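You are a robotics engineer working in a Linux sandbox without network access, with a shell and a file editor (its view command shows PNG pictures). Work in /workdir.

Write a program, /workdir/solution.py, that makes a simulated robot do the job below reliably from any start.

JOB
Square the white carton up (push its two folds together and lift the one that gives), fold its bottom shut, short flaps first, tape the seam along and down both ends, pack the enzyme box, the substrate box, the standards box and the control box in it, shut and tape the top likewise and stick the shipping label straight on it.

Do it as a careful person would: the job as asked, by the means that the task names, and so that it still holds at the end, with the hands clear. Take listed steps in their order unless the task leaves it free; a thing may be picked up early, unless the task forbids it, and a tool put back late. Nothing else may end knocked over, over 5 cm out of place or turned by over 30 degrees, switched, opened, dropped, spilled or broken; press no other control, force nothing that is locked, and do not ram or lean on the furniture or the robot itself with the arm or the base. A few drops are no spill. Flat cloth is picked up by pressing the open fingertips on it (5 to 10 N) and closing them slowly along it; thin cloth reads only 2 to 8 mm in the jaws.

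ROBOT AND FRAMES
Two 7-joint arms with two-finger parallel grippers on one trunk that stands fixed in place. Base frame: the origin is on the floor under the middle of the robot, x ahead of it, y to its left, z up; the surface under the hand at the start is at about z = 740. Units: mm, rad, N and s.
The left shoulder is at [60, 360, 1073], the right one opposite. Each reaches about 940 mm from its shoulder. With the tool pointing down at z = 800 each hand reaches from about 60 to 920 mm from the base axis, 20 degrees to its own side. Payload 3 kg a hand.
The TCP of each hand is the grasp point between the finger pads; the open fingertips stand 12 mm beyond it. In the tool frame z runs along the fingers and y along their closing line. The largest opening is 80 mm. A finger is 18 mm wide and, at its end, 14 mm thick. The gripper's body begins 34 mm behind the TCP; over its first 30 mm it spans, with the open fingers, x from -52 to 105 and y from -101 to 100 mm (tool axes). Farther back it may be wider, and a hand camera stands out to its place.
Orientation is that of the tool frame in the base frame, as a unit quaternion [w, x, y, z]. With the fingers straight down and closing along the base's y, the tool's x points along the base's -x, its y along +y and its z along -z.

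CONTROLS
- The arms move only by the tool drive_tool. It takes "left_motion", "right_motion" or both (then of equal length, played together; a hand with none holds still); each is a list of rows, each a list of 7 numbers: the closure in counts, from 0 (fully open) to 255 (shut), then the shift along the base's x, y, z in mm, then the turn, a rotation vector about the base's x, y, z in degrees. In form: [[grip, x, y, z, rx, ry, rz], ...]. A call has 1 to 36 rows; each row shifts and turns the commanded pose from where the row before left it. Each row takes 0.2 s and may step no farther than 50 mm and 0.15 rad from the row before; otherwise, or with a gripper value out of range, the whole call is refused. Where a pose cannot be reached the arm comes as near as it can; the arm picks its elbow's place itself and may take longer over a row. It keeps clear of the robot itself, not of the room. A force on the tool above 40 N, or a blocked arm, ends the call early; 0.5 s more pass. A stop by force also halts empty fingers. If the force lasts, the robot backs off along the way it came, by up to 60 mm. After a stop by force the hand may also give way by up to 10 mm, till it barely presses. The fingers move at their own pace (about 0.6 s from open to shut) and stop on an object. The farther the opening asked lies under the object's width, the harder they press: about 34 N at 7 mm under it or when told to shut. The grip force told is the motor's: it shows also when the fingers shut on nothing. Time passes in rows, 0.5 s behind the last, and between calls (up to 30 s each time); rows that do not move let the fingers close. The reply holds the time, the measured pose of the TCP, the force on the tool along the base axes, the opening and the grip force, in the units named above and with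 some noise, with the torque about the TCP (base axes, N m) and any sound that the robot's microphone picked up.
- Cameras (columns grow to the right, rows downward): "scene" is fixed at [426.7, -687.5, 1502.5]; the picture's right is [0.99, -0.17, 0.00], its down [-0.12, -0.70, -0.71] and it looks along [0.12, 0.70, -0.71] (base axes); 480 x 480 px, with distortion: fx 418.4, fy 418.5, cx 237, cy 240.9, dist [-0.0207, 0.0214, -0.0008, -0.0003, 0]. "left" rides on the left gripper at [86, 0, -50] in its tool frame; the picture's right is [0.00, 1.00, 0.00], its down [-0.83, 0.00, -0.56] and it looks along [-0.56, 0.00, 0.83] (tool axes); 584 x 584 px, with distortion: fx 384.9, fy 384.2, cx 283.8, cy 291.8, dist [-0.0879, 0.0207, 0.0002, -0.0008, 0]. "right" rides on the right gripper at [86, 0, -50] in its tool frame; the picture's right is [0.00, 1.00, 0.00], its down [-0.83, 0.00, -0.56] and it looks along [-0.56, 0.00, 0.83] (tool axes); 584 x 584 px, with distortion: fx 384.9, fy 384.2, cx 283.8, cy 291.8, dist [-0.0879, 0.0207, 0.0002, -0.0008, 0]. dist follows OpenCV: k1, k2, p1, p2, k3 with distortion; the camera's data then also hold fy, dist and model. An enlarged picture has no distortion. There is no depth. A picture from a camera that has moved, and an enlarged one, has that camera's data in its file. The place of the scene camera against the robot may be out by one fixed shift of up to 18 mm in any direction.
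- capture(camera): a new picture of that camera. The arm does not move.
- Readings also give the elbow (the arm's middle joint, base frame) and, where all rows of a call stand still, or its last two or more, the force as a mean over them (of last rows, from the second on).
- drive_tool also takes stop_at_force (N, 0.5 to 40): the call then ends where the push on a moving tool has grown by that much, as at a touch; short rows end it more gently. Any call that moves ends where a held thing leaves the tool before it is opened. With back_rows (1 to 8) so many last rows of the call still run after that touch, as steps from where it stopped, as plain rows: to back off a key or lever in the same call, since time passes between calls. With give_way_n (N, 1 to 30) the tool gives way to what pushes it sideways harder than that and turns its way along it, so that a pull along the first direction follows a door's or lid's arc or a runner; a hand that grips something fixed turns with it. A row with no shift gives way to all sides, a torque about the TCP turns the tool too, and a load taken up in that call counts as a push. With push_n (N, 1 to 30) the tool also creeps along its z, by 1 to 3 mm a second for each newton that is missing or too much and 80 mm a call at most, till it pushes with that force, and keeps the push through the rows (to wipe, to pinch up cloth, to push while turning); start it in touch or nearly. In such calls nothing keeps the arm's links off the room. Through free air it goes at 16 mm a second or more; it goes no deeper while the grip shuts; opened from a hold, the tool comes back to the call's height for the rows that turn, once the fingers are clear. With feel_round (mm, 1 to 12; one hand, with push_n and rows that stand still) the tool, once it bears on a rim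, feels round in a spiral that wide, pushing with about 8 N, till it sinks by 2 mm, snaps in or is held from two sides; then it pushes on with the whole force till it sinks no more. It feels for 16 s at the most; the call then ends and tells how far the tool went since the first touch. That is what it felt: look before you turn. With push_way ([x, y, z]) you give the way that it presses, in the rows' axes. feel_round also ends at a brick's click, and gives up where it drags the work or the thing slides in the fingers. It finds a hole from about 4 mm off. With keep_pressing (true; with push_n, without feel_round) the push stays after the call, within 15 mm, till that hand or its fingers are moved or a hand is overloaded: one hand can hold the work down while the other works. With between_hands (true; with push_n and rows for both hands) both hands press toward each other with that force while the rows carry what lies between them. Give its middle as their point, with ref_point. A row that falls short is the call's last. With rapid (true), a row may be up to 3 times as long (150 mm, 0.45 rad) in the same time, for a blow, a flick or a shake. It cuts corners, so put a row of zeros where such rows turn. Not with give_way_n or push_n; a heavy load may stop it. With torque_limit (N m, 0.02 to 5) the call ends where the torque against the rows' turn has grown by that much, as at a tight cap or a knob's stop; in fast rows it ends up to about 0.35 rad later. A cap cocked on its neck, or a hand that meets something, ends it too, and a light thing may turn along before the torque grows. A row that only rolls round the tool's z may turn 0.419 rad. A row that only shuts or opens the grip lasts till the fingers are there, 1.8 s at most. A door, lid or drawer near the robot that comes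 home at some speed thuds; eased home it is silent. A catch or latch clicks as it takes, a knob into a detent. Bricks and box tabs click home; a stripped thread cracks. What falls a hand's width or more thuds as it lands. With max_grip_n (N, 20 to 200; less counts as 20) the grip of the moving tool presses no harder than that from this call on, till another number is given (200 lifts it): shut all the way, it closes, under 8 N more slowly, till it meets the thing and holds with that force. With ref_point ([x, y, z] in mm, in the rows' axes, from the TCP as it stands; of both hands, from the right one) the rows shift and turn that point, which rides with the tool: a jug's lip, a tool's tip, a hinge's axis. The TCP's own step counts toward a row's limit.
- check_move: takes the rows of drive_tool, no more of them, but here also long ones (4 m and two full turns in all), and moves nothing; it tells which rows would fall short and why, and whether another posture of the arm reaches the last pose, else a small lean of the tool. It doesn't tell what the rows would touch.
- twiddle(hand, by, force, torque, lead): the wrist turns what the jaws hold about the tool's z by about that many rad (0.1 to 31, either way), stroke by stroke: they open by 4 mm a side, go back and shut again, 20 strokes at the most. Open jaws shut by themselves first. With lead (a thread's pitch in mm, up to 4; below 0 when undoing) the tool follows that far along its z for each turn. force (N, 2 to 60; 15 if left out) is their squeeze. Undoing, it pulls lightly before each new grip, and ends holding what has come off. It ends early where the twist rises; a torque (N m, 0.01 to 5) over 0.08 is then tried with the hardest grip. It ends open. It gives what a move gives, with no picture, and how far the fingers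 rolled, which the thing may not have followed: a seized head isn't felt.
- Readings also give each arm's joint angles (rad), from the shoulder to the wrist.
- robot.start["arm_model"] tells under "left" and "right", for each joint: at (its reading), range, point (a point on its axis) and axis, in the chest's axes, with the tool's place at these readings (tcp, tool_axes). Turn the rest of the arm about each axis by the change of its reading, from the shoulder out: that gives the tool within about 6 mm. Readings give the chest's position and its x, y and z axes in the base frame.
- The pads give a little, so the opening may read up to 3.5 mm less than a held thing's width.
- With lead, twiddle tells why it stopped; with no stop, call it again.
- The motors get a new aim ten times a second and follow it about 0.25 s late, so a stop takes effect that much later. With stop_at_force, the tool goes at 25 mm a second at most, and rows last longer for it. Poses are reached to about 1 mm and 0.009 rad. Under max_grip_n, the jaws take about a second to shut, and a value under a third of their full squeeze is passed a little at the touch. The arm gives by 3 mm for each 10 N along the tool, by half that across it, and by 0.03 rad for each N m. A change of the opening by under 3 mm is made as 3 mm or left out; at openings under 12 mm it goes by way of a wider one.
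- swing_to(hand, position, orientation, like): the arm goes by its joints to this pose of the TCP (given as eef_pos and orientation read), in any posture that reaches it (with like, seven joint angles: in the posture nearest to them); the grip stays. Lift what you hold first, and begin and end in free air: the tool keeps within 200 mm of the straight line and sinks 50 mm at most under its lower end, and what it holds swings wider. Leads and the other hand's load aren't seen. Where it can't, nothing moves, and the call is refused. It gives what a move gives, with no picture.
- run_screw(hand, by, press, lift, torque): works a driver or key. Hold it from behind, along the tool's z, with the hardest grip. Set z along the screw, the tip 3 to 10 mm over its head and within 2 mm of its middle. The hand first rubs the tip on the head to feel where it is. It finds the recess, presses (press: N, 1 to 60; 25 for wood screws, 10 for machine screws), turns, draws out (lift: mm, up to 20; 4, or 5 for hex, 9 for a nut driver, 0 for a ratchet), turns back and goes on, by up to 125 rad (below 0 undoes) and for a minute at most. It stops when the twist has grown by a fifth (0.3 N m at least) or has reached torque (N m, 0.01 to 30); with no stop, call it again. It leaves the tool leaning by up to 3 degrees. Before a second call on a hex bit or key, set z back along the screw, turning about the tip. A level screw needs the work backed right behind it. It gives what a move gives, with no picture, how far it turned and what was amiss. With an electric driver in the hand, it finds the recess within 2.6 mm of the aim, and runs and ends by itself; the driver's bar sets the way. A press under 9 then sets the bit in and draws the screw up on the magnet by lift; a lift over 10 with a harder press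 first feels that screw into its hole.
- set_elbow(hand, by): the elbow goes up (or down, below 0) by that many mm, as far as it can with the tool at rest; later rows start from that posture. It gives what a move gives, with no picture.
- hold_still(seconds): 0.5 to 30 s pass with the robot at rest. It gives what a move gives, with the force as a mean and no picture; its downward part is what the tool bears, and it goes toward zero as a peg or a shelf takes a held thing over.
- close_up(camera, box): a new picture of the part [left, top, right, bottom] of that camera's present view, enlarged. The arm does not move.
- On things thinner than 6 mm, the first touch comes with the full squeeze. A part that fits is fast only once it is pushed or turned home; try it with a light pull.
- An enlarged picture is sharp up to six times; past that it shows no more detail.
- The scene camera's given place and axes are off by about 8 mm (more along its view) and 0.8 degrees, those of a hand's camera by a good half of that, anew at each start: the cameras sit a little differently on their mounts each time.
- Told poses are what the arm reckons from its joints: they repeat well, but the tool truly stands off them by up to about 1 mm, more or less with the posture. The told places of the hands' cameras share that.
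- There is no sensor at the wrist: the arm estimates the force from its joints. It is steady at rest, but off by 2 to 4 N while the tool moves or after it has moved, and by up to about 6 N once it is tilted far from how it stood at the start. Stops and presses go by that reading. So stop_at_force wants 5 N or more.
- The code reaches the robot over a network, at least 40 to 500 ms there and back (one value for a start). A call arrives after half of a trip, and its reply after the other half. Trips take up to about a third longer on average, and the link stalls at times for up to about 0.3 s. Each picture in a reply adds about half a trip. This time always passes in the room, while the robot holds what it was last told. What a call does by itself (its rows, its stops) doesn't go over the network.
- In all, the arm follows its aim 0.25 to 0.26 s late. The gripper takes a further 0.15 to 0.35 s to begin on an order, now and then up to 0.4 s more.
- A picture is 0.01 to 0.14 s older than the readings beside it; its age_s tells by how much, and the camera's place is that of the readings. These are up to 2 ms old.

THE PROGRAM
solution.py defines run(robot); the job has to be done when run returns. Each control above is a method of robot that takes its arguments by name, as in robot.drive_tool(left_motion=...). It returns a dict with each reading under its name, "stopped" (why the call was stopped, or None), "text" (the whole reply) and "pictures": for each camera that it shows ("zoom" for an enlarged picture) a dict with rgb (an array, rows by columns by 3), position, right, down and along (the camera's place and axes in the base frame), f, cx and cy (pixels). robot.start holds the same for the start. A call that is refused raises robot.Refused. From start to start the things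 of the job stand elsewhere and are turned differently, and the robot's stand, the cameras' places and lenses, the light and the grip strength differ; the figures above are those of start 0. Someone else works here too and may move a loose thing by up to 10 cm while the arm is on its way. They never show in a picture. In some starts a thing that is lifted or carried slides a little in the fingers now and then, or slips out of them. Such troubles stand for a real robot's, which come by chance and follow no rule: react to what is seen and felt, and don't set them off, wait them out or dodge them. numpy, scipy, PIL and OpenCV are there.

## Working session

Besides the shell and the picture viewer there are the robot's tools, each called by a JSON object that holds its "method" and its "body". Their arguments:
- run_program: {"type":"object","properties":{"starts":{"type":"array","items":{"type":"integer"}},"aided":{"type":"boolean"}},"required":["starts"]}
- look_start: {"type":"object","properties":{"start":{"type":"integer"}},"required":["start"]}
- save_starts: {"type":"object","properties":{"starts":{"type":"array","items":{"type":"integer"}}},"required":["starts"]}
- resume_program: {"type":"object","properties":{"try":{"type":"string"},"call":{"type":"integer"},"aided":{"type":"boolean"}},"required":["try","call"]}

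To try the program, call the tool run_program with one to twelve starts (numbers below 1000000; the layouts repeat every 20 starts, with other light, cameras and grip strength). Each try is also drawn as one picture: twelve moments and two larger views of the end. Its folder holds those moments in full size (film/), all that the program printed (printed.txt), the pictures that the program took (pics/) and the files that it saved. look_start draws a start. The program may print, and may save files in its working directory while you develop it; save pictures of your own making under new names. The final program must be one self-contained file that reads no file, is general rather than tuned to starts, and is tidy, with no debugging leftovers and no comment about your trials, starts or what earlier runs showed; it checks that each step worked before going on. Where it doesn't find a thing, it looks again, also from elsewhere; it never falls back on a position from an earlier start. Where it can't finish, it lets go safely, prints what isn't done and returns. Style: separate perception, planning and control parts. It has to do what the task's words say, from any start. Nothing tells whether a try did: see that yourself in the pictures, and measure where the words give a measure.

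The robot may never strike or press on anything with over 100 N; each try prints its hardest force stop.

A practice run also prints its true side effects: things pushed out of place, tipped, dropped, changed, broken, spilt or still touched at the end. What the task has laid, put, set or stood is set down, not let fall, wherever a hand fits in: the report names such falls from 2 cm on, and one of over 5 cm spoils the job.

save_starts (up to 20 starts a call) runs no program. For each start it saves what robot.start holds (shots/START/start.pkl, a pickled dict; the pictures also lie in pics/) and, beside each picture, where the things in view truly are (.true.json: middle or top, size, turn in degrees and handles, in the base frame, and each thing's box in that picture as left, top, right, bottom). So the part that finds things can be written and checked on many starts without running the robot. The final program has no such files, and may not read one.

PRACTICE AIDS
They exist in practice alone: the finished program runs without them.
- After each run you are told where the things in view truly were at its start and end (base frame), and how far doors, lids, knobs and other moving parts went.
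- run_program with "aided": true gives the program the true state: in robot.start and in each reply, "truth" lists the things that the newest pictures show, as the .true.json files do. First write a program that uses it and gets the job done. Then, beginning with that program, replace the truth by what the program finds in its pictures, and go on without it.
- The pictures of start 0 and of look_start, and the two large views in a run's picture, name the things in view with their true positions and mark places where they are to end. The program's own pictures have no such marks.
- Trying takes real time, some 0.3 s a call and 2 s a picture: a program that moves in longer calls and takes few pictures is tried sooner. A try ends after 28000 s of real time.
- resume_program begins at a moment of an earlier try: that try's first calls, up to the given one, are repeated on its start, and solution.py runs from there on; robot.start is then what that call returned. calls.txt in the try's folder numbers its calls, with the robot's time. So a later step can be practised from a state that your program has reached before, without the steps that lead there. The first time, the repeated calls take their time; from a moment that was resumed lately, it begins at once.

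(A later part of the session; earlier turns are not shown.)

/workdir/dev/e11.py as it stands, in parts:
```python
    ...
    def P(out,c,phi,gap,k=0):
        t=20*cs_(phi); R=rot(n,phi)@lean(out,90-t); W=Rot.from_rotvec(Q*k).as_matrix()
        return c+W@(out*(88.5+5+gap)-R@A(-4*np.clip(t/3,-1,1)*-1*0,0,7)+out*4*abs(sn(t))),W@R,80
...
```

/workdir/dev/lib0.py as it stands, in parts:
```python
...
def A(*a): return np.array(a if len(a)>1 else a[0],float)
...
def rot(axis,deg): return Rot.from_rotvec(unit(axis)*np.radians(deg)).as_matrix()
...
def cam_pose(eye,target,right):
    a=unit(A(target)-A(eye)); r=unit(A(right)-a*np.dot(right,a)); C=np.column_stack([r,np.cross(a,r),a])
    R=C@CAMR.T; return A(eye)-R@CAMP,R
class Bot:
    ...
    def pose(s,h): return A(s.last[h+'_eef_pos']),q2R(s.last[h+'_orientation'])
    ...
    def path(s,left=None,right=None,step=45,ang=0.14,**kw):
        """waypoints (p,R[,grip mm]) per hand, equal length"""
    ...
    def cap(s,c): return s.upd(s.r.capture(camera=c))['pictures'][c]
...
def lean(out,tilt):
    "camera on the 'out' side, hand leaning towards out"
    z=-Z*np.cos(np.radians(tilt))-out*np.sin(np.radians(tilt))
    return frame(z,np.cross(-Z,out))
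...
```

{"method": "resume_program", "body": {"try": "026_start12", "call": 170, "aided": true}}

```text
start 12: the program ran to its end; ended at 458 s after 21 calls; force stops 0; side effects: none; picture: runs/029_start12/film.png
truly, at the start (base frame, mm): white carton middle [581.0, 90.0, 742.0], turned -93.0 degrees; enzyme box middle [472.0, 345.0, 758.0], turned 0.0 degrees; white carton inside top [537.0, 92.0, 828.0], turned -93.0 degrees; substrate box middle [620.0, 319.0, 759.0], turned 176.0 degrees; standards box middle [734.0, 297.0, 757.0], turned 45.0 degrees; control box middle [542.0, 499.0, 756.0], turned -172.0 degrees; white carton back top flap middle [666.0, -85.0, 752.0], turned to 0.0 degrees (shut 90.0, open 0.0); white carton back wall middle [572.0, -80.0, 752.0], turned to 178.0 degrees (shut 90.0, open 0.0); leaflet middle [885.0, -17.0, 873.0], turned -89.0 degrees; blue tape gun middle [664.0, -334.0, 769.0], turned 0.0 degrees; white carton left bottom flap middle [494.0, 130.0, 749.0], turned to 0.0 degrees (shut 90.0, open 0.0); white carton left wall middle [583.0, 125.0, 749.0], turned to 2.0 degrees (shut 90.0, open 0.0); white carton back bottom flap middle [478.0, -75.0, 752.0], turned to 0.0 degrees (shut 90.0, open 0.0); white carton front bottom flap middle [488.0, 95.0, 742.0], turned to 0.0 degrees (shut 90.0, open 0.0); white carton front top flap middle [675.0, 85.0, 742.0], turned to 0.0 degrees (shut 90.0, open 0.0); white carton left top flap middle [673.0, 120.0, 749.0], turned to 0.0 degrees (shut 90.0, open 0.0)
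truly, at the end (base frame, mm): white carton middle [538.0, 139.0, 792.0], turned 0.0 degrees; enzyme box middle [551.0, 520.0, 758.0], turned 0.0 degrees; white carton inside top [539.0, 52.0, 748.0], turned 0.0 degrees; substrate box middle [640.0, 520.0, 759.0], turned -180.0 degrees; standards box middle [729.0, 520.0, 757.0], turned 0.0 degrees; control box middle [460.0, 520.0, 756.0], turned -180.0 degrees; shipping label middle [581.0, -517.0, 815.0], turned -72.0 degrees; white carton back top flap middle [543.0, -61.0, 877.0], turned to -37.1 degrees (shut 90.0, open 0.0); white carton front top flap middle [538.0, 165.0, 877.0], turned to -37.2 degrees (shut 90.0, open 0.0); white carton back wall middle [542.0, -35.0, 792.0], turned to 91.3 degrees (shut 90.0, open 0.0); white carton left top flap middle [418.0, 51.0, 882.0], turned to -0.1 degrees (shut 90.0, open 0.0); blue tape gun middle [667.0, -337.0, 769.0], turned 0.0 degrees; white carton right top flap middle [662.0, 52.0, 882.0], turned to 0.2 degrees (shut 90.0, open 0.0); label feeder middle [606.0, -508.0, 777.0], turned -72.0 degrees; white carton left wall middle [419.0, 51.0, 792.0], turned to 88.7 degrees (shut 90.0, open 0.0); white carton back bottom flap middle [542.0, 8.0, 742.0], turned to 90.0 degrees (shut 90.0, open 0.0)
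truly, parts that move: white carton back top flap turns from 90 (shut) to 0 (open) degrees: 0 at the start, -37.1 to 0 on the way, -37.1 at the end; white carton back wall turns from 90 (shut) to 0 (open) degrees: 178 at the start, 91.3 to 178 on the way, 91.3 at the end; white carton left bottom flap turns from 90 (shut) to 0 (open) degrees: 0 at the start, 0 to 0 on the way, 0 at the end; white carton left wall turns from 90 (shut) to 0 (open) degrees: 2 at the start, 2 to 88.7 on the way, 88.7 at the end; white carton back bottom flap turns from 90 (shut) to 0 (open) degrees: 0 at the start, 0 to 90.2 on the way, 90 at the end; white carton front bottom flap turns from 90 (shut) to 0 (open) degrees: 0 at the start, 0 to 90.4 on the way, 90.3 at the end; white carton front top flap turns from 90 (shut) to 0 (open) degrees: 0 at the start, -71.4 to 2.5 on the way, -37.2 at the end; white carton left top flap turns from 90 (shut) to 0 (open) degrees: 0 at the start, -0.1 to 0 on the way, -0.1 at the end
 t=412.6  
   l p[533.  184.2 851.7] d[-0.2 -0.   0.3] F[ 0.7 -1.1  0. ] T[-0.25, 0.25, -0.16] w79.8 q[-0.59, 0.52, 0.64, 2.35, 1.39, 0.94, -2.72] 
   r p[559.7 -77.4 851.4] d[-0.9 -0.2  0. ] F[-1.4 -0.4  0. ] T[0.04, 0.01, -0.1] w80.0 q[2.21, -1.32, -1.96, 2.22, 0.16, 0.42, -1.93]
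squeezed t=416.2  carton [541.0, 140.0, 876.0] -174.0 90 bbf=90 fbf=90 ftf=1 lw=89 rbf=91 rw=89 FL [ 1.6  8.8 -0.5] FR [ -1.  -10.1  -0.2]
90 t=420.3  carton [570.0, 140.0, 923.0] -24.0 90 bbf=90 fbf=90 ftf=1 lw=89 rbf=91 rw=89 FL [ 0.6  3.3 -2.7] FR [-1.  -6.7  1.4]
180 t=424.2  carton [539.0, 136.0, 812.0] 0.0 90 bbf=90 fbf=90 ftf=1 lw=89 rw=89 FL [ 1.4  9.6 -1.6] FR [-0.3 -8.7  0.1]
down t=426.4  carton [540.0, 137.0, 792.0] 0.0 90 bbf=90 fbf=90 ftf=1 lw=89 rw=89 FL [-0.6  7.9  5.2] FR [-1.4 -9.3  5.9]
 t=426.4  
   l p[541.9 153.1 824. ] d[1.9 5.2 2.1] F[-0.6  7.9  5.2] T[-0.6, 0.07, -0.05] w79.5 q[-0.45, 0.63, 0.55, 2.24, 1.33, 0.95, 0.42] 
   r p[541.8 -53.1 823.7] d[ 1.8 -5.2  1.8] F[-1.4 -9.3  5.9] T[0.06, -0.13, 0.12] w79.8 q[2.48, -1.0, -2.12, 2.19, 1.14, 0.46, 0.52]
free t=436.1  carton [539.0, 137.0, 792.0] 0.0 90 bbf=90 fbf=90 ftf=1 lw=89 rw=89 FL [ 1.1 -1.1 -1.6] FR [-0.9 -0.3 -0.3]
None
 t=441.1  
   l p[542.2 114.4 921.2] d[1.5 0.5 0.4] F[0.4 0.1 0.3] T[-0.1, 0.24, 0.07] w59.8 q[-0.42, 0.26, 0.86, 2.3, -0.06, 0.6, -1.11] 
   r p[541.6 -14.3 921.1] d[ 0.9 -0.9  0.3] F[-0.6 -0.5 -1.1] T[0.04, 0.0, 0.12] w60.0 q[2.7, -0.6, -2.06, 2.1, -0.57, 0.72, -0.62]
spread t=444.8  carton [539.0, 138.0, 792.0] 0.0 90 bbf=90 fbf=90 ftf=-71 lw=89 rw=89 FL [-0.8 -4.8  4.2] FR [-0.1  4.7  4.1]
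rel t=451.8  carton [538.0, 139.0, 792.0] 0.0 90 bbf=90 fbf=90 ftf=-37 lw=89 rw=89 FL [-1.2 -2.2 -0.3] FR [-0.4 -0.8  0.2]
 t=458.0  carton [538.0, 139.0, 792.0] 0.0 90 bbf=90 ftf=-37 lw=89 FL [-0.8 -0.5  0.1] FR [-0.1 -1.7 -0.1]
```

```bash
cd /workdir && F='scene' N=3 ./v 3 480; tail -1 runs/029*/calls.txt
```

```text
191 458.2 s capture
```

View /workdir/tmp/m1.jpg

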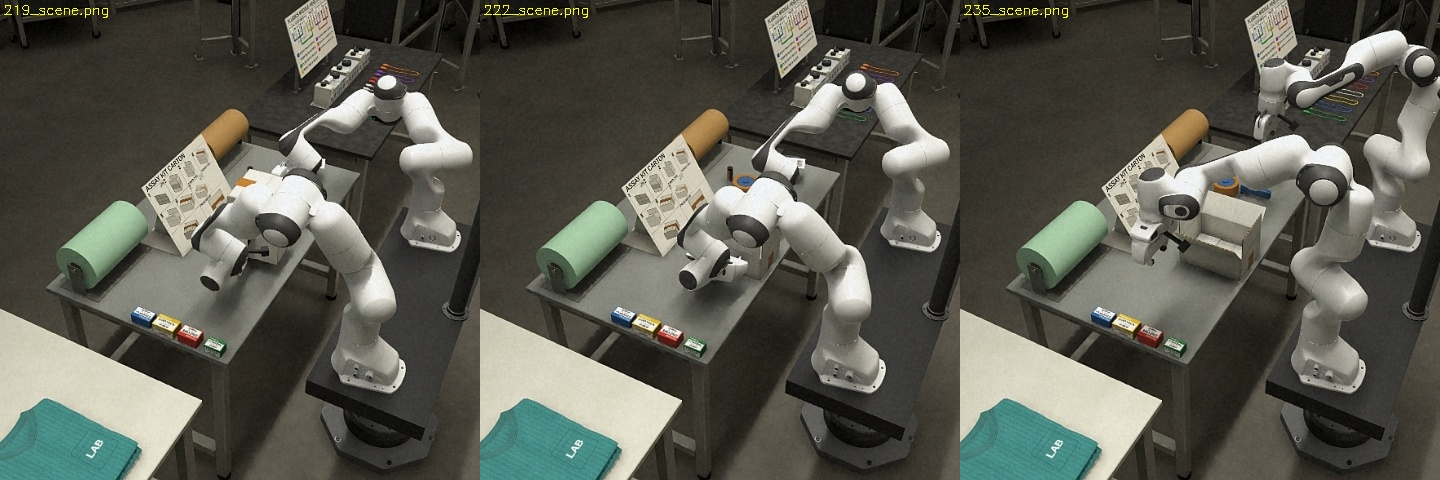

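```bash
cd /workdir
cat > tmp/packsearch.py <<'E'
import sys; sys.path.insert(0,'dev')
from lib0 import *
import itertools
def boxpts(lo,hi,n=6):
    g=[np.linspace(a,b,n) for a,b in zip(lo,hi)]; P=np.array(list(itertools.product(*g))); k=((P==lo)|(P==hi)).sum(1)>=2; return P[k]
ang=np.linspace(0,6.28,16)
BODY=np.vstack([boxpts((-18,-101,-100),(18,101,-34),14),boxpts((-52,-16,-80),(-28,16,-44)),boxpts((75,-13,-82),(111,13,-48))]+[np.c_[44*np.cos(ang),44*np.sin(ang),ang*0+z] for z in(-107,-130,-160,-200)])
def fingers(w): return np.array([(x,s*(w/2+k*np.interp(z,(-34,12),(26,14))),z) for x in(-9,0,9) for s in(-1,1) for k in(0,1) for z in(12,6,0,-6,-15,-34)])
def clear(P,sl,ss):
    out=[]
    for ax,half,sp in((0,120,ss),(1,85,sl)):
        a=np.abs(P[:,ax]); h=P[:,2]-103
        d1=np.hypot(half-a,np.maximum(h,0))*np.where((h<0)&(a>half),-1,1)
        u=(a-half)*np.sin(np.radians(sp))+h*np.cos(np.radians(sp)); v=-(a-half)*np.cos(np.radians(sp))+h*np.sin(np.radians(sp))
        d2=np.hypot(v,u-np.clip(u,0,86))*np.where((u>0)&(u<86)&(v<0),-1,1); out+=[d1.min(),d2.min()]
    return np.array(out)
def dbox(P,lo,hi):
    d=np.maximum(A(lo)-P,P-A(hi)); return (np.linalg.norm(np.maximum(d,0),axis=1)+np.minimum(d.max(1),0)).min()
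def hand(size,e0,n0,t,s,g,dep,side=1):
    L,W,H=size; Rb=rot(Y,-s*side); edge=A(e0*side,n0,3.5 if e0<36 else 7); R=Rb@lean(Y,-t); p=edge+Rb@A(side*W/2,-g,H-dep); return p,R
for ss in (0,37):
  for name,size,e0,s in(('row1 sub',(80,50,38),30,22),('row1 ctl',(60,40,32),30,22),('row1 ctl',(60,40,32),24,20),('row1 ctl',(60,40,32),24,25),('row2 std',(75,42,34),-12,0),('row2 enz',(70,45,36),-12,0),('row2 enz',(70,45,36),-8,6)):
    best=None; n0={80:34,60:46,75:39,70:42}[size[0]]
    for t in range(0,45,2):
        for dep in (0,):
            g=size[0]/2-14; p,R=hand(size,e0,n0,t,s,g,dep); P=p+BODY@R.T; c=clear(P,37,ss); o=dbox(P,(e0,-80,0),(e0+50,0,43)); 
            if 'row2' in name: o=min(o,dbox(P,(-80,-80,0),(-24,80,45)))
            sc=min(c.min(),o)
            if best is None or sc>best[0]: best=(round(sc,1),t,c,round(o,1),p)
    print(ss,name,e0,s,*best)
E
python tmp/packsearch.py
```

```text
0 row1 sub 30 22 -2.6 18 [ 8.2 -2.6 10.2 -2.3] 27.2 [38.9  8.  48.1]
0 row1 ctl 30 22 -2.5 30 [-2.5  0.1 12.3  0. ] 7.7 [36.6 30.  40.7]
0 row1 ctl 24 20 0.2 30 [ 0.2  3.2 13.2  0.9] 7.6 [31.8 30.  40.4]
0 row1 ctl 24 25 3.6 34 [ 7.5  8.1 12.   6.8] 3.6 [28.6 30.  41. ]
0 row2 std -12 0 8.9 28 [10.  10.  15.1 12.7] 8.9 [ 9.  15.5 37.5]
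0 row2 enz -12 0 8.5 28 [ 8.5  8.5 20.8  9.5] 10.9 [10.5 21.  39.5]
0 row2 enz -8 6 9.2 28 [11.2 14.2 21.2  9.7] 9.2 [10.6 21.  41.7]
37 row1 sub 30 22 1.7 20 [ 7.4  1.8 13.   1.7] 24.9 [38.9  8.  48.1]
37 row1 ctl 30 22 -2.5 30 [-2.5  0.6 12.3  0. ] 7.7 [36.6 30.  40.7]
37 row1 ctl 24 20 0.2 30 [ 0.2  3.2 13.2  0.9] 7.6 [31.8 30.  40.4]
37 row1 ctl 24 25 3.6 34 [ 7.5  8.1 12.   6.8] 3.6 [28.6 30.  41. ]
37 row2 std -12 0 8.9 28 [10.  10.  15.1 12.7] 8.9 [ 9.  15.5 37.5]
37 row2 enz -12 0 8.5 28 [ 8.5  8.6 20.8  9.5] 10.9 [10.5 21.  39.5]
37 row2 enz -8 6 9.2 28 [11.2 14.2 21.2  9.7] 9.2 [10.6 21.  41.7]
```

```bash
cd /workdir && python - <<'E'
import json,glob,numpy as np
from PIL import Image,ImageDraw
im=Image.new('RGB',(5*380,4*230),'white'); d=ImageDraw.Draw(im)
ALL={}
for s in range(20):
    T={}
    for f in glob.glob(f'shots/{s}/pics/*.true.json'):
        for t in json.load(open(f))['things']: T[t['name']]=t
    ALL[s]=T
    ox,oy=(s%5)*380+190,(s//5)*230+280
    px=lambda p:(ox-p[1]/4,oy-p[0]/4)
    def rect(c,yaw,x0,x1,y0,y1,col):
        a=np.radians(yaw); e=np.array([np.cos(a),np.sin(a)]); n=np.array([-e[1],e[0]]); c=np.array(c[:2])
        d.polygon([px(c+e*x+n*y) for x,y in((x0,y0),(x1,y0),(x1,y1),(x0,y1))],outline=col)
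    for n,col in (('enzyme box','red'),('substrate box','orange'),('standards box','blue'),('control box','green'),('leaflet','gray'),('blue tape gun','purple'),('label feeder','black'),('shipping label','brown')):
        if n in T: t=T[n]; rect(t['centre'],t['yaw'],-t['size'][0]/2,t['size'][0]/2,-t['size'][1]/2,t['size'][1]/2,col)
    t=T['white carton']; rect(t['centre'],t['yaw'],-120,290,-136,136,'black')
    d.text((ox-185,oy-275),str(s),fill='black'); d.line([px((300,0)),px((330,0))],fill='black'); d.line([px((300,-700)),px((300,700))],fill='lightgray')
    L=T.get('leaflet'); print(s,L and (L['centre'][:2],L['yaw']),[n for n in T if 'carton' not in n and 'box' not in n])
im.save('tmp/lay.png'); json.dump(ALL,open('tmp/all.json','w'))
E
```

```text
0 None ['shipping label']
1 ([820.0, 100.0], -102.0) ['shipping label', 'leaflet', 'blue tape gun']
2 None ['shipping label', 'blue tape gun']
3 None ['shipping label', 'blue tape gun']
4 None ['shipping label', 'blue tape gun']
5 ([838.0, -44.0], -88.0) ['blue tape gun', 'leaflet']
6 ([863.0, 109.0], -100.0) ['shipping label', 'blue tape gun', 'leaflet']
7 ([809.0, 53.0], -91.0) ['shipping label', 'blue tape gun', 'leaflet']
8 None ['shipping label', 'blue tape gun']
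9 ([1004.0, -15.0], -91.0) ['shipping label', 'blue tape gun', 'leaflet']Traceback (most recent call last):
  File "<stdin>", line 17, in <module>
KeyError: 'white carton'
```

View /workdir/tmp/lay.png

```text
The path /workdir/tmp/lay.png does not exist. Please provide a valid path.
```

```bash
cd /workdir && python -c "import cv2,scipy,sys; print(cv2.__version__,scipy.__version__,hasattr(cv2,'SIFT_create'),sys.version)"; nproc; cat > dev/e12.py <<'E'
import json
def run(robot):
    b=Bot(robot)
    V=[((470,330,1290),(610,330,740),0),((520,130,1270),(600,20,740),-60),((600,400,1170),(680,100,780),-105),((420,330,1130),(720,170,780),35)]
    def P(i,s):
        eye,tg,yaw=V[i]; M=A(1,s,1); return cam_pose(A(eye)*M,A(tg)*M,rot(Z,yaw*s)@Y)
    for i,j in((0,1),(3,2),(2,0),(1,3)):
        b.path(left=[P(i,1)]*3,right=[P(j,-1)]*3); b.cap('left'); b.cap('right')
        for h in('left','right'):
            d=np.linalg.norm(b.pose(h)[0]-b.cmd[h][0])
            if d>3: print(h,i,j,d)
    json.dump(b.T,open('truth.json','w'))
E
./mk lib0.py e12.py
```

```text
4.12.0 1.16.1 True 3.13.15 (main, Aug  5 2026, 12:25:43) [GCC 15.3.0]
2
```

{"method": "run_program", "body": {"starts": [0], "aided": true}}

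```text
start 0: the program ran to its end; ended at 14 s after 12 calls; force stops 0; side effects: none; picture: runs/030_start0/film.png
truly, at the start (base frame, mm): white carton middle [517.0, 126.0, 742.0], turned -99.0 degrees; enzyme box middle [536.0, 389.0, 758.0], turned -134.0 degrees; white carton inside top [472.0, 133.0, 828.0], turned -99.0 degrees; substrate box middle [783.0, 308.0, 759.0], turned -80.0 degrees; standards box middle [631.0, 437.0, 757.0], turned -107.0 degrees; control box middle [706.0, 140.0, 756.0], turned -115.0 degrees; shipping label middle [565.0, -403.0, 815.0], turned -67.0 degrees; white carton back bottom flap middle [398.0, -28.0, 752.0], turned to 0.0 degrees (shut 90.0, open 0.0); white carton right bottom flap middle [397.0, -63.0, 745.0], turned to -0.0 degrees (shut 90.0, open 0.0); white carton back wall middle [491.0, -42.0, 752.0], turned to 178.0 degrees (shut 90.0, open 0.0); white carton right wall middle [486.0, -77.0, 745.0], turned to 2.0 degrees (shut 90.0, open 0.0); white carton back top flap middle [584.0, -56.0, 752.0], turned to 0.0 degrees (shut 90.0, open 0.0); white carton right top flap middle [575.0, -90.0, 745.0], turned to -0.0 degrees (shut 90.0, open 0.0); white carton front bottom flap middle [424.0, 140.0, 742.0], turned to 0.0 degrees (shut 90.0, open 0.0); white carton left bottom flap middle [433.0, 174.0, 749.0], turned to 0.0 degrees (shut 90.0, open 0.0); white carton left wall middle [522.0, 161.0, 749.0], turned to 2.0 degrees (shut 90.0, open 0.0)
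truly, at the end (base frame, mm): enzyme box middle [536.0, 389.0, 758.0], turned -134.0 degrees; white carton inside top [472.0, 133.0, 828.0], turned -99.0 degrees; substrate box middle [783.0, 308.0, 759.0], turned -80.0 degrees; standards box middle [631.0, 437.0, 757.0], turned -107.0 degrees; control box middle [706.0, 140.0, 756.0], turned -115.0 degrees; shipping label middle [565.0, -403.0, 815.0], turned -67.0 degrees; label feeder middle [589.0, -393.0, 777.0], turned -67.0 degrees; blue tape gun middle [679.0, -194.0, 769.0], turned 1.0 degrees; white carton right top flap middle [575.0, -90.0, 745.0], turned to -0.0 degrees (shut 90.0, open 0.0); white carton right wall middle [486.0, -77.0, 745.0], turned to 2.0 degrees (shut 90.0, open 0.0); white carton back top flap middle [584.0, -56.0, 752.0], turned to 0.0 degrees (shut 90.0, open 0.0); white carton back wall middle [491.0, -42.0, 752.0], turned to 178.0 degrees (shut 90.0, open 0.0); white carton right bottom flap middle [397.0, -63.0, 745.0], turned to -0.0 degrees (shut 90.0, open 0.0)
truly, parts that move: white carton back bottom flap turns from 90 (shut) to 0 (open) degrees: 0 at the start, 0 to 0 on the way, 0 at the end; white carton right bottom flap turns from 90 (shut) to 0 (open) degrees: -0 at the start, -0 to -0 on the way, -0 at the end; white carton back wall turns from 90 (shut) to 0 (open) degrees: 178 at the start, 178 to 178 on the way, 178 at the end; white carton right wall turns from 90 (shut) to 0 (open) degrees: 2 at the start, 2 to 2 on the way, 2 at the end; white carton back top flap turns from 90 (shut) to 0 (open) degrees: 0 at the start, 0 to 0 on the way, 0 at the end; white carton right top flap turns from 90 (shut) to 0 (open) degrees: -0 at the start, -0 to -0 on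 the way, -0 at the end; white carton front bottom flap turns from 90 (shut) to 0 (open) degrees: 0 at the start, 0 to 0 on the way, 0 at the end; white carton left bottom flap turns from 90 (shut) to 0 (open) degrees: 0 at the start, 0 to 0 on the way, 0 at the end
```

```bash
cd /workdir && F='left|right' N=8 ./v 4 400; ls runs/030*/ runs/030*/pics; cat runs/030*/pics/00[1-3]*left.json
```

```text
runs/030_start0/:
calls.txt
film
film.png
pics
printed.txt
solution.py
truth.json

runs/030_start0/pics:
000_left.json
000_left.png
000_right.json
000_right.png
000_scene.json
000_scene.png
002_left.json
002_left.png
003_right.json
003_right.png
006_left.json
006_left.png
007_right.json
007_right.png
009_left.json
009_left.png
011_right.json
011_right.png
013_left.json
013_left.png
014_right.json
014_right.png
{"position": [471.0, 329.9, 1291.5], "right": [0.0039, 1.0, -0.001], "down": [0.969, -0.0036, 0.2474], "along": [0.2474, -0.002, -0.969], "f": 384.9, "cx": 283.8, "cy": 291.8, "fy": 384.2, "dist": [-0.0879, 0.0207, 0.0002, -0.0008, 0], "model": "radial", "age_s": 0.016}
```

View /workdir/tmp/m1.jpg

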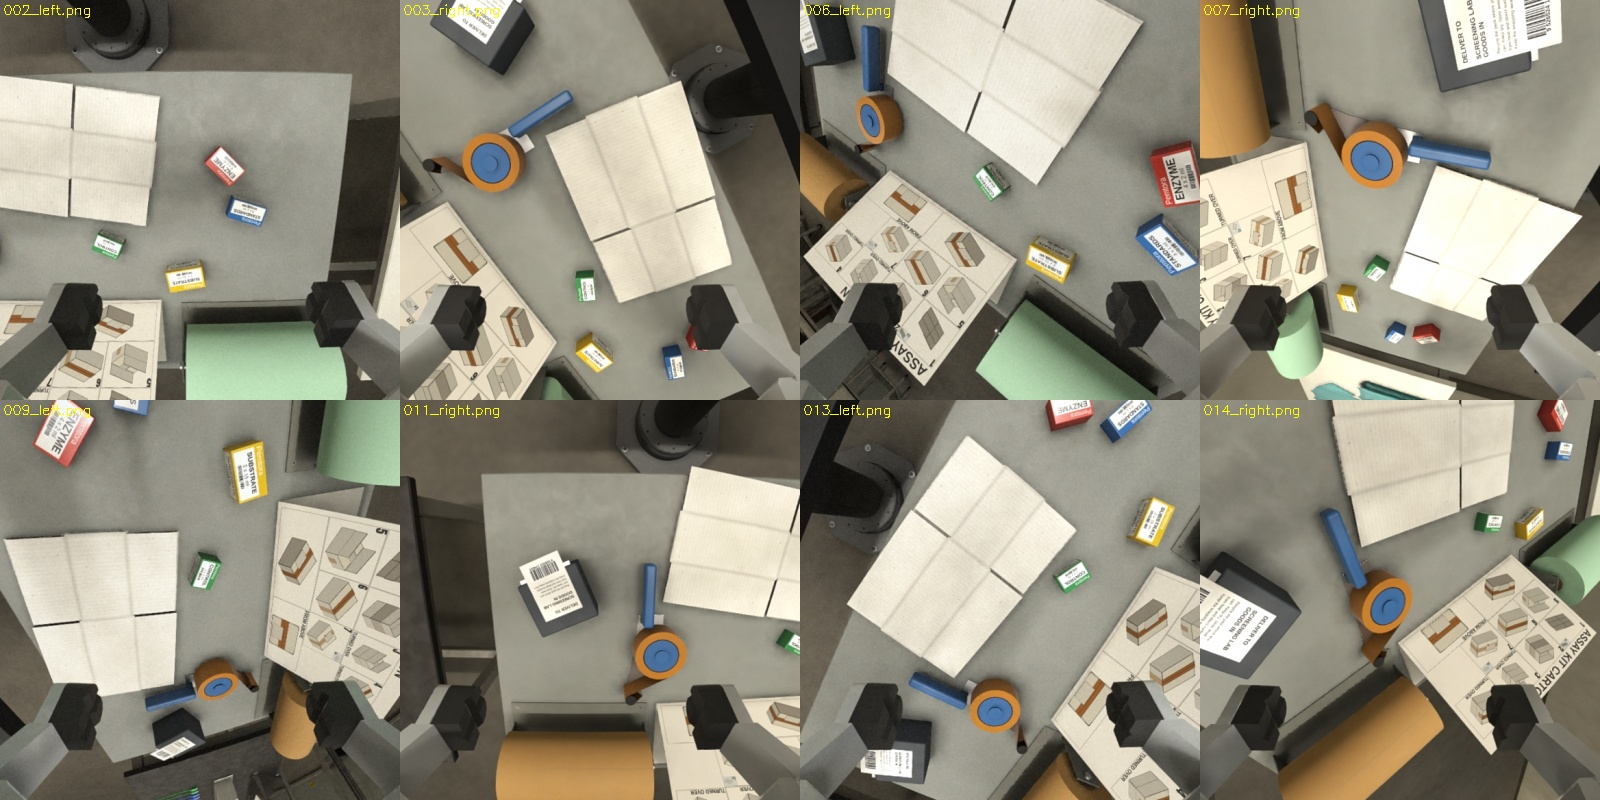

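{"method": "run_program", "body": {"starts": [1,2,3,4,5,6,7,8,9,10,11,12], "aided": true}}

```text
start 1: the program ran to its end; ended at 12 s after 12 calls; force stops 0; side effects: none; picture: runs/031_start1/film.png
truly, at the start (base frame, mm): white carton middle [468.0, 221.0, 742.0], turned -98.0 degrees; enzyme box middle [671.0, 436.0, 758.0], turned 124.0 degrees; white carton inside top [424.0, 227.0, 828.0], turned -98.0 degrees; substrate box middle [463.0, 581.0, 759.0], turned 0.0 degrees; standards box middle [654.0, 558.0, 757.0], turned 118.0 degrees; control box middle [480.0, 407.0, 756.0], turned 175.0 degrees; shipping label middle [565.0, -347.0, 815.0], turned -78.0 degrees; leaflet middle [820.0, 100.0, 873.0], turned -102.0 degrees; white carton back top flap middle [538.0, 39.0, 752.0], turned to 0.0 degrees (shut 90.0, open 0.0); white carton back wall middle [445.0, 52.0, 752.0], turned to 178.0 degrees (shut 90.0, open 0.0); blue tape gun middle [486.0, -157.0, 769.0], turned -5.0 degrees; white carton front top flap middle [561.0, 208.0, 742.0], turned to 0.0 degrees (shut 90.0, open 0.0); white carton left top flap middle [562.0, 243.0, 749.0], turned to 0.0 degrees (shut 90.0, open 0.0); white carton left bottom flap middle [383.0, 268.0, 749.0], turned to 0.0 degrees (shut 90.0, open 0.0); white carton left wall middle [473.0, 255.0, 749.0], turned to 2.0 degrees (shut 90.0, open 0.0); white carton back bottom flap middle [352.0, 65.0, 752.0], turned to 0.0 degrees (shut 90.0, open 0.0)
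truly, at the end (base frame, mm): white carton middle [468.0, 221.0, 742.0], turned -98.0 degrees; enzyme box middle [671.0, 436.0, 758.0], turned 124.0 degrees; white carton inside top [424.0, 227.0, 828.0], turned -98.0 degrees; substrate box middle [463.0, 581.0, 759.0], turned 0.0 degrees; standards box middle [654.0, 558.0, 757.0], turned 118.0 degrees; control box middle [480.0, 407.0, 756.0], turned 175.0 degrees; shipping label middle [565.0, -347.0, 815.0], turned -78.0 degrees; label feeder middle [590.0, -341.0, 777.0], turned -78.0 degrees; blue tape gun middle [486.0, -157.0, 769.0], turned -5.0 degrees; white carton back top flap middle [538.0, 39.0, 752.0], turned to 0.0 degrees (shut 90.0, open 0.0)
truly, parts that move: white carton back top flap turns from 90 (shut) to 0 (open) degrees: 0 at the start, 0 to 0 on the way, 0 at the end; white carton back wall turns from 90 (shut) to 0 (open) degrees: 178 at the start, 178 to 178 on the way, 178 at the end; white carton front top flap turns from 90 (shut) to 0 (open) degrees: 0 at the start, 0 to 0 on the way, 0 at the end; white carton left top flap turns from 90 (shut) to 0 (open) degrees: 0 at the start, 0 to 0 on the way, 0 at the end; white carton left bottom flap turns from 90 (shut) to 0 (open) degrees: 0 at the start, 0 to 0 on the way, 0 at the end; white carton left wall turns from 90 (shut) to 0 (open) degrees: 2 at the start, 2 to 2 on the way, 2 at the end; white carton back bottom flap turns from 90 (shut) to 0 (open) degrees: 0 at the start, 0 to 0 on the way, 0 at the end; white carton front bottom flap turns from 90 (shut) to 0 (open) degrees: 0 at the start, 0 to 0 on the way, 0 at the end

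start 2: the program ran to its end; ended at 14 s after 12 calls; force stops 0; side effects: none; picture: runs/031_start2/film.png
truly, at the start (base frame, mm): white carton middle [671.0, 225.0, 742.0], turned -87.0 degrees; enzyme box middle [654.0, 442.0, 758.0], turned 118.0 degrees; white carton inside top [626.0, 222.0, 828.0], turned -87.0 degrees; substrate box middle [657.0, 589.0, 759.0], turned 10.0 degrees; standards box middle [510.0, 508.0, 757.0], turned -178.0 degrees; control box middle [778.0, 455.0, 756.0], turned -38.0 degrees; shipping label middle [662.0, -315.0, 815.0], turned -112.0 degrees; white carton back wall middle [680.0, 55.0, 752.0], turned to 178.0 degrees (shut 90.0, open 0.0); white carton back bottom flap middle [587.0, 50.0, 752.0], turned to 0.0 degrees (shut 90.0, open 0.0); white carton right bottom flap middle [592.0, 15.0, 745.0], turned to -0.0 degrees (shut 90.0, open 0.0); blue tape gun middle [643.0, -131.0, 769.0], turned -3.0 degrees; white carton left bottom flap middle [579.0, 255.0, 749.0], turned to 0.0 degrees (shut 90.0, open 0.0); white carton back top flap middle [774.0, 61.0, 752.0], turned to 0.0 degrees (shut 90.0, open 0.0); white carton right top flap middle [772.0, 25.0, 745.0], turned to -0.0 degrees (shut 90.0, open 0.0); white carton front bottom flap middle [577.0, 220.0, 742.0], turned to 0.0 degrees (shut 90.0, open 0.0); white carton left wall middle [669.0, 260.0, 749.0], turned to 2.0 degrees (shut 90.0, open 0.0)
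truly, at the end (base frame, mm): enzyme box middle [654.0, 442.0, 758.0], turned 118.0 degrees; white carton inside top [626.0, 222.0, 828.0], turned -87.0 degrees; substrate box middle [657.0, 589.0, 759.0], turned 10.0 degrees; standards box middle [510.0, 508.0, 757.0], turned -178.0 degrees; control box middle [778.0, 455.0, 756.0], turned -38.0 degrees; shipping label middle [662.0, -315.0, 815.0], turned -112.0 degrees; label feeder middle [686.0, -325.0, 777.0], turned -112.0 degrees; blue tape gun middle [643.0, -131.0, 769.0], turned -3.0 degrees; white carton back bottom flap middle [587.0, 50.0, 752.0], turned to 0.0 degrees (shut 90.0, open 0.0)
truly, parts that move: white carton back wall turns from 90 (shut) to 0 (open) degrees: 178 at the start, 178 to 178 on the way, 178 at the end; white carton back bottom flap turns from 90 (shut) to 0 (open) degrees: 0 at the start, 0 to 0 on the way, 0 at the end; white carton right bottom flap turns from 90 (shut) to 0 (open) degrees: -0 at the start, -0 to -0 on the way, -0 at the end; white carton left bottom flap turns from 90 (shut) to 0 (open) degrees: 0 at the start, 0 to 0 on the way, 0 at the end; white carton back top flap turns from 90 (shut) to 0 (open) degrees: 0 at the start, 0 to 0 on the way, 0 at the end; white carton right top flap turns from 90 (shut) to 0 (open) degrees: -0 at the start, -0 to -0 on the way, -0 at the end; white carton front bottom flap turns from 90 (shut) to 0 (open) degrees: 0 at the start, 0 to 0 on the way, 0 at the end; white carton left wall turns from 90 (shut) to 0 (open) degrees: 2 at the start, 2 to 2 on the way, 2 at the end

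start 3: the program ran to its end; ended at 13 s after 12 calls; force stops 0; side effects: none; picture: runs/031_start3/film.png
truly, at the start (base frame, mm): white carton middle [470.0, 62.0, 742.0], turned -87.0 degrees; enzyme box middle [389.0, 265.0, 758.0], turned 73.0 degrees; white carton inside top [426.0, 60.0, 828.0], turned -87.0 degrees; substrate box middle [482.0, 383.0, 759.0], turned -27.0 degrees; standards box middle [707.0, 86.0, 757.0], turned 11.0 degrees; control box middle [572.0, 250.0, 756.0], turned -13.0 degrees; shipping label middle [405.0, -495.0, 815.0], turned -89.0 degrees; white carton back top flap middle [572.0, -103.0, 752.0], turned to 0.0 degrees (shut 90.0, open 0.0); white carton back wall middle [478.0, -107.0, 752.0], turned to 178.0 degrees (shut 90.0, open 0.0); white carton right wall middle [480.0, -143.0, 745.0], turned to 2.0 degrees (shut 90.0, open 0.0); white carton front top flap middle [564.0, 67.0, 742.0], turned to 0.0 degrees (shut 90.0, open 0.0); white carton back bottom flap middle [385.0, -112.0, 752.0], turned to 0.0 degrees (shut 90.0, open 0.0); white carton right bottom flap middle [390.0, -147.0, 745.0], turned to -0.0 degrees (shut 90.0, open 0.0); blue tape gun middle [567.0, -292.0, 769.0], turned 1.0 degrees; white carton left top flap middle [559.0, 102.0, 749.0], turned to 0.0 degrees (shut 90.0, open 0.0); white carton left wall middle [469.0, 97.0, 749.0], turned to 2.0 degrees (shut 90.0, open 0.0)
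truly, at the end (base frame, mm): enzyme box middle [389.0, 265.0, 758.0], turned 73.0 degrees; white carton inside top [426.0, 60.0, 828.0], turned -87.0 degrees; substrate box middle [482.0, 383.0, 759.0], turned -27.0 degrees; standards box middle [707.0, 86.0, 757.0], turned 11.0 degrees; control box middle [572.0, 250.0, 756.0], turned -13.0 degrees; shipping label middle [405.0, -495.0, 815.0], turned -89.0 degrees; blue tape gun middle [567.0, -292.0, 769.0], turned 1.0 degrees; label feeder middle [431.0, -495.0, 777.0], turned -89.0 degrees; white carton right wall middle [480.0, -143.0, 745.0], turned to 2.0 degrees (shut 90.0, open 0.0); white carton right top flap middle [570.0, -138.0, 745.0], turned to -0.0 degrees (shut 90.0, open 0.0); white carton back wall middle [478.0, -107.0, 752.0], turned to 178.0 degrees (shut 90.0, open 0.0); white carton right bottom flap middle [390.0, -147.0, 745.0], turned to -0.0 degrees (shut 90.0, open 0.0); white carton back top flap middle [572.0, -103.0, 752.0], turned to 0.0 degrees (shut 90.0, open 0.0); white carton back bottom flap middle [385.0, -112.0, 752.0], turned to 0.0 degrees (shut 90.0, open 0.0); white carton left top flap middle [559.0, 102.0, 749.0], turned to 0.0 degrees (shut 90.0, open 0.0)
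truly, parts that move: white carton back top flap turns from 90 (shut) to 0 (open) degrees: 0 at the start, 0 to 0 on the way, 0 at the end; white carton back wall turns from 90 (shut) to 0 (open) degrees: 178 at the start, 178 to 178 on the way, 178 at the end; white carton right wall turns from 90 (shut) to 0 (open) degrees: 2 at the start, 2 to 2 on the way, 2 at the end; white carton front top flap turns from 90 (shut) to 0 (open) degrees: 0 at the start, 0 to 0 on the way, 0 at the end; white carton back bottom flap turns from 90 (shut) to 0 (open) degrees: 0 at the start, 0 to 0 on the way, 0 at the end; white carton right bottom flap turns from 90 (shut) to 0 (open) degrees: -0 at the start, -0 to -0 on the way, -0 at the end; white carton left top flap turns from 90 (shut) to 0 (open) degrees: 0 at the start, 0 to 0 on the way, 0 at the end; white carton left wall turns from 90 (shut) to 0 (open) degrees: 2 at the start, 2 to 2 on the way, 2 at the end

start 4: the program ran to its end; ended at 16 s after 12 calls; force stops 0; side effects: none; picture: runs/031_start4/film.png
truly, at the start (base frame, mm): white carton middle [498.0, 67.0, 742.0], turned -58.0 degrees; enzyme box middle [524.0, 280.0, 758.0], turned -177.0 degrees; white carton inside top [460.0, 43.0, 828.0], turned -58.0 degrees; substrate box middle [614.0, 419.0, 759.0], turned -13.0 degrees; standards box middle [633.0, 258.0, 757.0], turned -44.0 degrees; control box middle [717.0, 142.0, 756.0], turned -50.0 degrees; shipping label middle [687.0, -484.0, 815.0], turned -112.0 degrees; white carton left top flap middle [556.0, 144.0, 749.0], turned to 0.0 degrees (shut 90.0, open 0.0); white carton back wall middle [588.0, -78.0, 752.0], turned to 178.0 degrees (shut 90.0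, open 0.0); white carton front top flap middle [578.0, 116.0, 742.0], turned to 0.0 degrees (shut 90.0, open 0.0); blue tape gun middle [590.0, -286.0, 769.0], turned 7.0 degrees; white carton right top flap middle [683.0, -60.0, 745.0], turned to -0.0 degrees (shut 90.0, open 0.0); white carton back top flap middle [667.0, -28.0, 752.0], turned to 0.0 degrees (shut 90.0, open 0.0); white carton left wall middle [480.0, 97.0, 749.0], turned to 2.0 degrees (shut 90.0, open 0.0); white carton right bottom flap middle [530.0, -155.0, 745.0], turned to -0.0 degrees (shut 90.0, open 0.0); white carton back bottom flap middle [508.0, -127.0, 752.0], turned to 0.0 degrees (shut 90.0, open 0.0)
truly, at the end (base frame, mm): enzyme box middle [524.0, 280.0, 758.0], turned -177.0 degrees; white carton inside top [460.0, 43.0, 828.0], turned -58.0 degrees; substrate box middle [614.0, 419.0, 759.0], turned -13.0 degrees; standards box middle [633.0, 258.0, 757.0], turned -44.0 degrees; control box middle [717.0, 142.0, 756.0], turned -50.0 degrees; shipping label middle [687.0, -484.0, 815.0], turned -112.0 degrees; blue tape gun middle [590.0, -286.0, 769.0], turned 7.0 degrees; white carton right bottom flap middle [530.0, -155.0, 745.0], turned to -0.0 degrees (shut 90.0, open 0.0); white carton back bottom flap middle [508.0, -127.0, 752.0], turned to 0.0 degrees (shut 90.0, open 0.0); label feeder middle [711.0, -493.0, 777.0], turned -112.0 degrees; white carton back wall middle [588.0, -78.0, 752.0], turned to 178.0 degrees (shut 90.0, open 0.0)
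truly, parts that move: white carton left top flap turns from 90 (shut) to 0 (open) degrees: 0 at the start, 0 to 0 on the way, 0 at the end; white carton back wall turns from 90 (shut) to 0 (open) degrees: 178 at the start, 178 to 178 on the way, 178 at the end; white carton front top flap turns from 90 (shut) to 0 (open) degrees: 0 at the start, 0 to 0 on the way, 0 at the end; white carton right top flap turns from 90 (shut) to 0 (open) degrees: -0 at the start, -0 to -0 on the way, -0 at the end; white carton back top flap turns from 90 (shut) to 0 (open) degrees: 0 at the start, 0 to 0 on the way, 0 at the end; white carton left wall turns from 90 (shut) to 0 (open) degrees: 2 at the start, 2 to 2 on the way, 2 at the end; white carton right bottom flap turns from 90 (shut) to 0 (open) degrees: -0 at the start, -0 to -0 on the way, -0 at the end; white carton back bottom flap turns from 90 (shut) to 0 (open) degrees: 0 at the start, 0 to 0 on the way, 0 at the end

start 5: the program ran to its end; ended at 16 s after 12 calls; force stops 0; side effects: none; picture: runs/031_start5/film.png
truly, at the start (base frame, mm): white carton middle [469.0, 129.0, 742.0], turned -109.0 degrees; enzyme box middle [680.0, 248.0, 758.0], turned -166.0 degrees; white carton inside top [427.0, 143.0, 828.0], turned -109.0 degrees; substrate box middle [379.0, 399.0, 759.0], turned -33.0 degrees; standards box middle [643.0, -21.0, 757.0], turned 25.0 degrees; control box middle [550.0, 324.0, 756.0], turned 160.0 degrees; white carton back top flap middle [502.0, -62.0, 752.0], turned to 0.0 degrees (shut 90.0, open 0.0); white carton back wall middle [414.0, -32.0, 752.0], turned to 178.0 degrees (shut 90.0, open 0.0); blue tape gun middle [436.0, -294.0, 769.0],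 turned 8.0 degrees; white carton right bottom flap middle [317.0, -36.0, 745.0], turned to -0.0 degrees (shut 90.0, open 0.0); white carton back bottom flap middle [325.0, -1.0, 752.0], turned to 0.0 degrees (shut 90.0, open 0.0); white carton front top flap middle [558.0, 98.0, 742.0], turned to 0.0 degrees (shut 90.0, open 0.0); white carton left top flap middle [565.0, 133.0, 749.0], turned to 0.0 degrees (shut 90.0, open 0.0); white carton left wall middle [480.0, 162.0, 749.0], turned to 2.0 degrees (shut 90.0, open 0.0); white carton left bottom flap middle [395.0, 191.0, 749.0], turned to 0.0 degrees (shut 90.0, open 0.0); leaflet middle [838.0, -44.0, 873.0], turned -88.0 degrees
truly, at the end (base frame, mm): white carton middle [469.0, 129.0, 742.0], turned -109.0 degrees; enzyme box middle [680.0, 248.0, 758.0], turned -166.0 degrees; white carton inside top [427.0, 143.0, 828.0], turned -109.0 degrees; substrate box middle [379.0, 399.0, 759.0], turned -33.0 degrees; standards box middle [643.0, -21.0, 757.0], turned 25.0 degrees; control box middle [550.0, 324.0, 756.0], turned 160.0 degrees; shipping label middle [451.0, -493.0, 815.0], turned -65.0 degrees; blue tape gun middle [436.0, -294.0, 769.0], turned 8.0 degrees; label feeder middle [475.0, -482.0, 777.0], turned -65.0 degrees; white carton right top flap middle [487.0, -94.0, 745.0], turned to -0.0 degrees (shut 90.0, open 0.0); white carton back top flap middle [502.0, -62.0, 752.0], turned to 0.0 degrees (shut 90.0, open 0.0); white carton right wall middle [402.0, -65.0, 745.0], turned to 2.0 degrees (shut 90.0, open 0.0); white carton left top flap middle [565.0, 133.0, 749.0], turned to 0.0 degrees (shut 90.0, open 0.0)
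truly, parts that move: white carton back top flap turns from 90 (shut) to 0 (open) degrees: 0 at the start, 0 to 0 on the way, 0 at the end; white carton back wall turns from 90 (shut) to 0 (open) degrees: 178 at the start, 178 to 178 on the way, 178 at the end; white carton right bottom flap turns from 90 (shut) to 0 (open) degrees: -0 at the start, -0 to -0 on the way, -0 at the end; white carton back bottom flap turns from 90 (shut) to 0 (open) degrees: 0 at the start, 0 to 0 on the way, 0 at the end; white carton front top flap turns from 90 (shut) to 0 (open) degrees: 0 at the start, 0 to 0 on the way, 0 at the end; white carton left top flap turns from 90 (shut) to 0 (open) degrees: 0 at the start, 0 to 0 on the way, 0 at the end; white carton left wall turns from 90 (shut) to 0 (open) degrees: 2 at the start, 2 to 2 on the way, 2 at the end; white carton left bottom flap turns from 90 (shut) to 0 (open) degrees: 0 at the start, 0 to 0 on the way, 0 at the end

start 6: the program ran to its end; ended at 13 s after 12 calls; force stops 0; side effects: none; picture: runs/031_start6/film.png
truly, at the start (base frame, mm): white carton middle [500.0, 198.0, 742.0], turned -77.0 degrees; enzyme box middle [595.0, 534.0, 758.0], turned 47.0 degrees; white carton inside top [456.0, 188.0, 828.0], turned -77.0 degrees; substrate box middle [492.0, 524.0, 759.0], turned -122.0 degrees; standards box middle [395.0, 387.0, 757.0], turned 135.0 degrees; control box middle [741.0, 443.0, 756.0], turned -145.0 degrees; shipping label middle [635.0, -341.0, 815.0], turned -66.0 degrees; white carton back top flap middle [630.0, 54.0, 752.0], turned to 0.0 degrees (shut 90.0, open 0.0); white carton back wall middle [539.0, 33.0, 752.0], turned to 178.0 degrees (shut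 90.0, open 0.0); blue tape gun middle [540.0, -142.0, 769.0], turned -6.0 degrees; white carton back bottom flap middle [448.0, 11.0, 752.0], turned to 0.0 degrees (shut 90.0, open 0.0); leaflet middle [863.0, 109.0, 873.0], turned -100.0 degrees; white carton front top flap middle [591.0, 220.0, 742.0], turned to 0.0 degrees (shut 90.0, open 0.0); white carton left bottom flap middle [404.0, 211.0, 749.0], turned to 0.0 degrees (shut 90.0, open 0.0); white carton left top flap middle [579.0, 253.0, 749.0], turned to 0.0 degrees (shut 90.0, open 0.0); white carton left wall middle [492.0, 232.0, 749.0], turned to 2.0 degrees (shut 90.0, open 0.0)
truly, at the end (base frame, mm): white carton middle [500.0, 198.0, 742.0], turned -77.0 degrees; enzyme box middle [595.0, 534.0, 758.0], turned 47.0 degrees; white carton inside top [456.0, 188.0, 828.0], turned -77.0 degrees; substrate box middle [492.0, 524.0, 759.0], turned -122.0 degrees; standards box middle [395.0, 387.0, 757.0], turned 135.0 degrees; control box middle [741.0, 443.0, 756.0], turned -145.0 degrees; shipping label middle [635.0, -341.0, 815.0], turned -66.0 degrees; label feeder middle [659.0, -330.0, 777.0], turned -66.0 degrees; blue tape gun middle [540.0, -142.0, 769.0], turned -6.0 degrees; white carton back wall middle [539.0, 33.0, 752.0], turned to 178.0 degrees (shut 90.0, open 0.0)
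truly, parts that move: white carton back top flap turns from 90 (shut) to 0 (open) degrees: 0 at the start, 0 to 0 on the way, 0 at the end; white carton back wall turns from 90 (shut) to 0 (open) degrees: 178 at the start, 178 to 178 on the way, 178 at the end; white carton back bottom flap turns from 90 (shut) to 0 (open) degrees: 0 at the start, 0 to 0 on the way, 0 at the end; white carton front top flap turns from 90 (shut) to 0 (open) degrees: 0 at the start, 0 to 0 on the way, 0 at the end; white carton left bottom flap turns from 90 (shut) to 0 (open) degrees: 0 at the start, 0 to 0 on the way, 0 at the end; white carton left top flap turns from 90 (shut) to 0 (open) degrees: 0 at the start, 0 to 0 on the way, 0 at the end; white carton left wall turns from 90 (shut) to 0 (open) degrees: 2 at the start, 2 to 2 on the way, 2 at the end; white carton front bottom flap turns from 90 (shut) to 0 (open) degrees: 0 at the start, 0 to 0 on the way, 0 at the end

start 7: the program ran to its end; ended at 18 s after 12 calls; force stops 0; side effects: none; picture: runs/031_start7/film.png
truly, at the start (base frame, mm): white carton middle [389.0, 288.0, 742.0], turned -55.0 degrees; enzyme box middle [615.0, 343.0, 758.0], turned 159.0 degrees; white carton inside top [352.0, 263.0, 828.0], turned -55.0 degrees; substrate box middle [471.0, 537.0, 759.0], turned -115.0 degrees; standards box middle [368.0, 502.0, 757.0], turned -23.0 degrees; control box middle [667.0, 467.0, 756.0], turned -80.0 degrees; shipping label middle [435.0, -408.0, 815.0], turned -112.0 degrees; white carton back bottom flap middle [410.0, 95.0, 752.0], turned to 0.0 degrees (shut 90.0, open 0.0); white carton back wall middle [487.0, 150.0, 752.0], turned to 178.0 degrees (shut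 90.0, open 0.0); blue tape gun middle [482.0, -205.0, 769.0], turned 6.0 degrees; white carton left top flap middle [442.0, 369.0, 749.0], turned to 0.0 degrees (shut 90.0, open 0.0); white carton back top flap middle [563.0, 204.0, 752.0], turned to 0.0 degrees (shut 90.0, open 0.0); white carton left wall middle [369.0, 317.0, 749.0], turned to 2.0 degrees (shut 90.0, open 0.0); white carton front top flap middle [465.0, 342.0, 742.0], turned to 0.0 degrees (shut 90.0, open 0.0); leaflet middle [809.0, 53.0, 873.0], turned -91.0 degrees; white carton front bottom flap middle [312.0, 234.0, 742.0], turned to 0.0 degrees (shut 90.0, open 0.0)
truly, at the end (base frame, mm): white carton middle [389.0, 288.0, 742.0], turned -55.0 degrees; enzyme box middle [615.0, 343.0, 758.0], turned 159.0 degrees; white carton inside top [352.0, 263.0, 828.0], turned -55.0 degrees; substrate box middle [471.0, 537.0, 759.0], turned -115.0 degrees; standards box middle [368.0, 502.0, 757.0], turned -23.0 degrees; control box middle [667.0, 467.0, 756.0], turned -80.0 degrees; shipping label middle [435.0, -408.0, 815.0], turned -112.0 degrees; label feeder middle [459.0, -418.0, 777.0], turned -112.0 degrees; blue tape gun middle [482.0, -205.0, 769.0], turned 6.0 degrees; leaflet middle [809.0, 53.0, 873.0], turned -91.0 degrees
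truly, parts that move: white carton back bottom flap turns from 90 (shut) to 0 (open) degrees: 0 at the start, 0 to 0 on the way, 0 at the end; white carton back wall turns from 90 (shut) to 0 (open) degrees: 178 at the start, 178 to 178 on the way, 178 at the end; white carton left top flap turns from 90 (shut) to 0 (open) degrees: 0 at the start, 0 to 0 on the way, 0 at the end; white carton back top flap turns from 90 (shut) to 0 (open) degrees: 0 at the start, 0 to 0 on the way, 0 at the end; white carton left wall turns from 90 (shut) to 0 (open) degrees: 2 at the start, 2 to 2 on the way, 2 at the end; white carton front top flap turns from 90 (shut) to 0 (open) degrees: 0 at the start, 0 to 0 on the way, 0 at the end; white carton front bottom flap turns from 90 (shut) to 0 (open) degrees: 0 at the start, 0 to 0 on the way, 0 at the end; white carton right top flap turns from 90 (shut) to 0 (open) degrees: -0 at the start, -0 to -0 on the way, -0 at the end

start 8: the program ran to its end; ended at 16 s after 12 calls; force stops 0; side effects: none; picture: runs/031_start8/film.png
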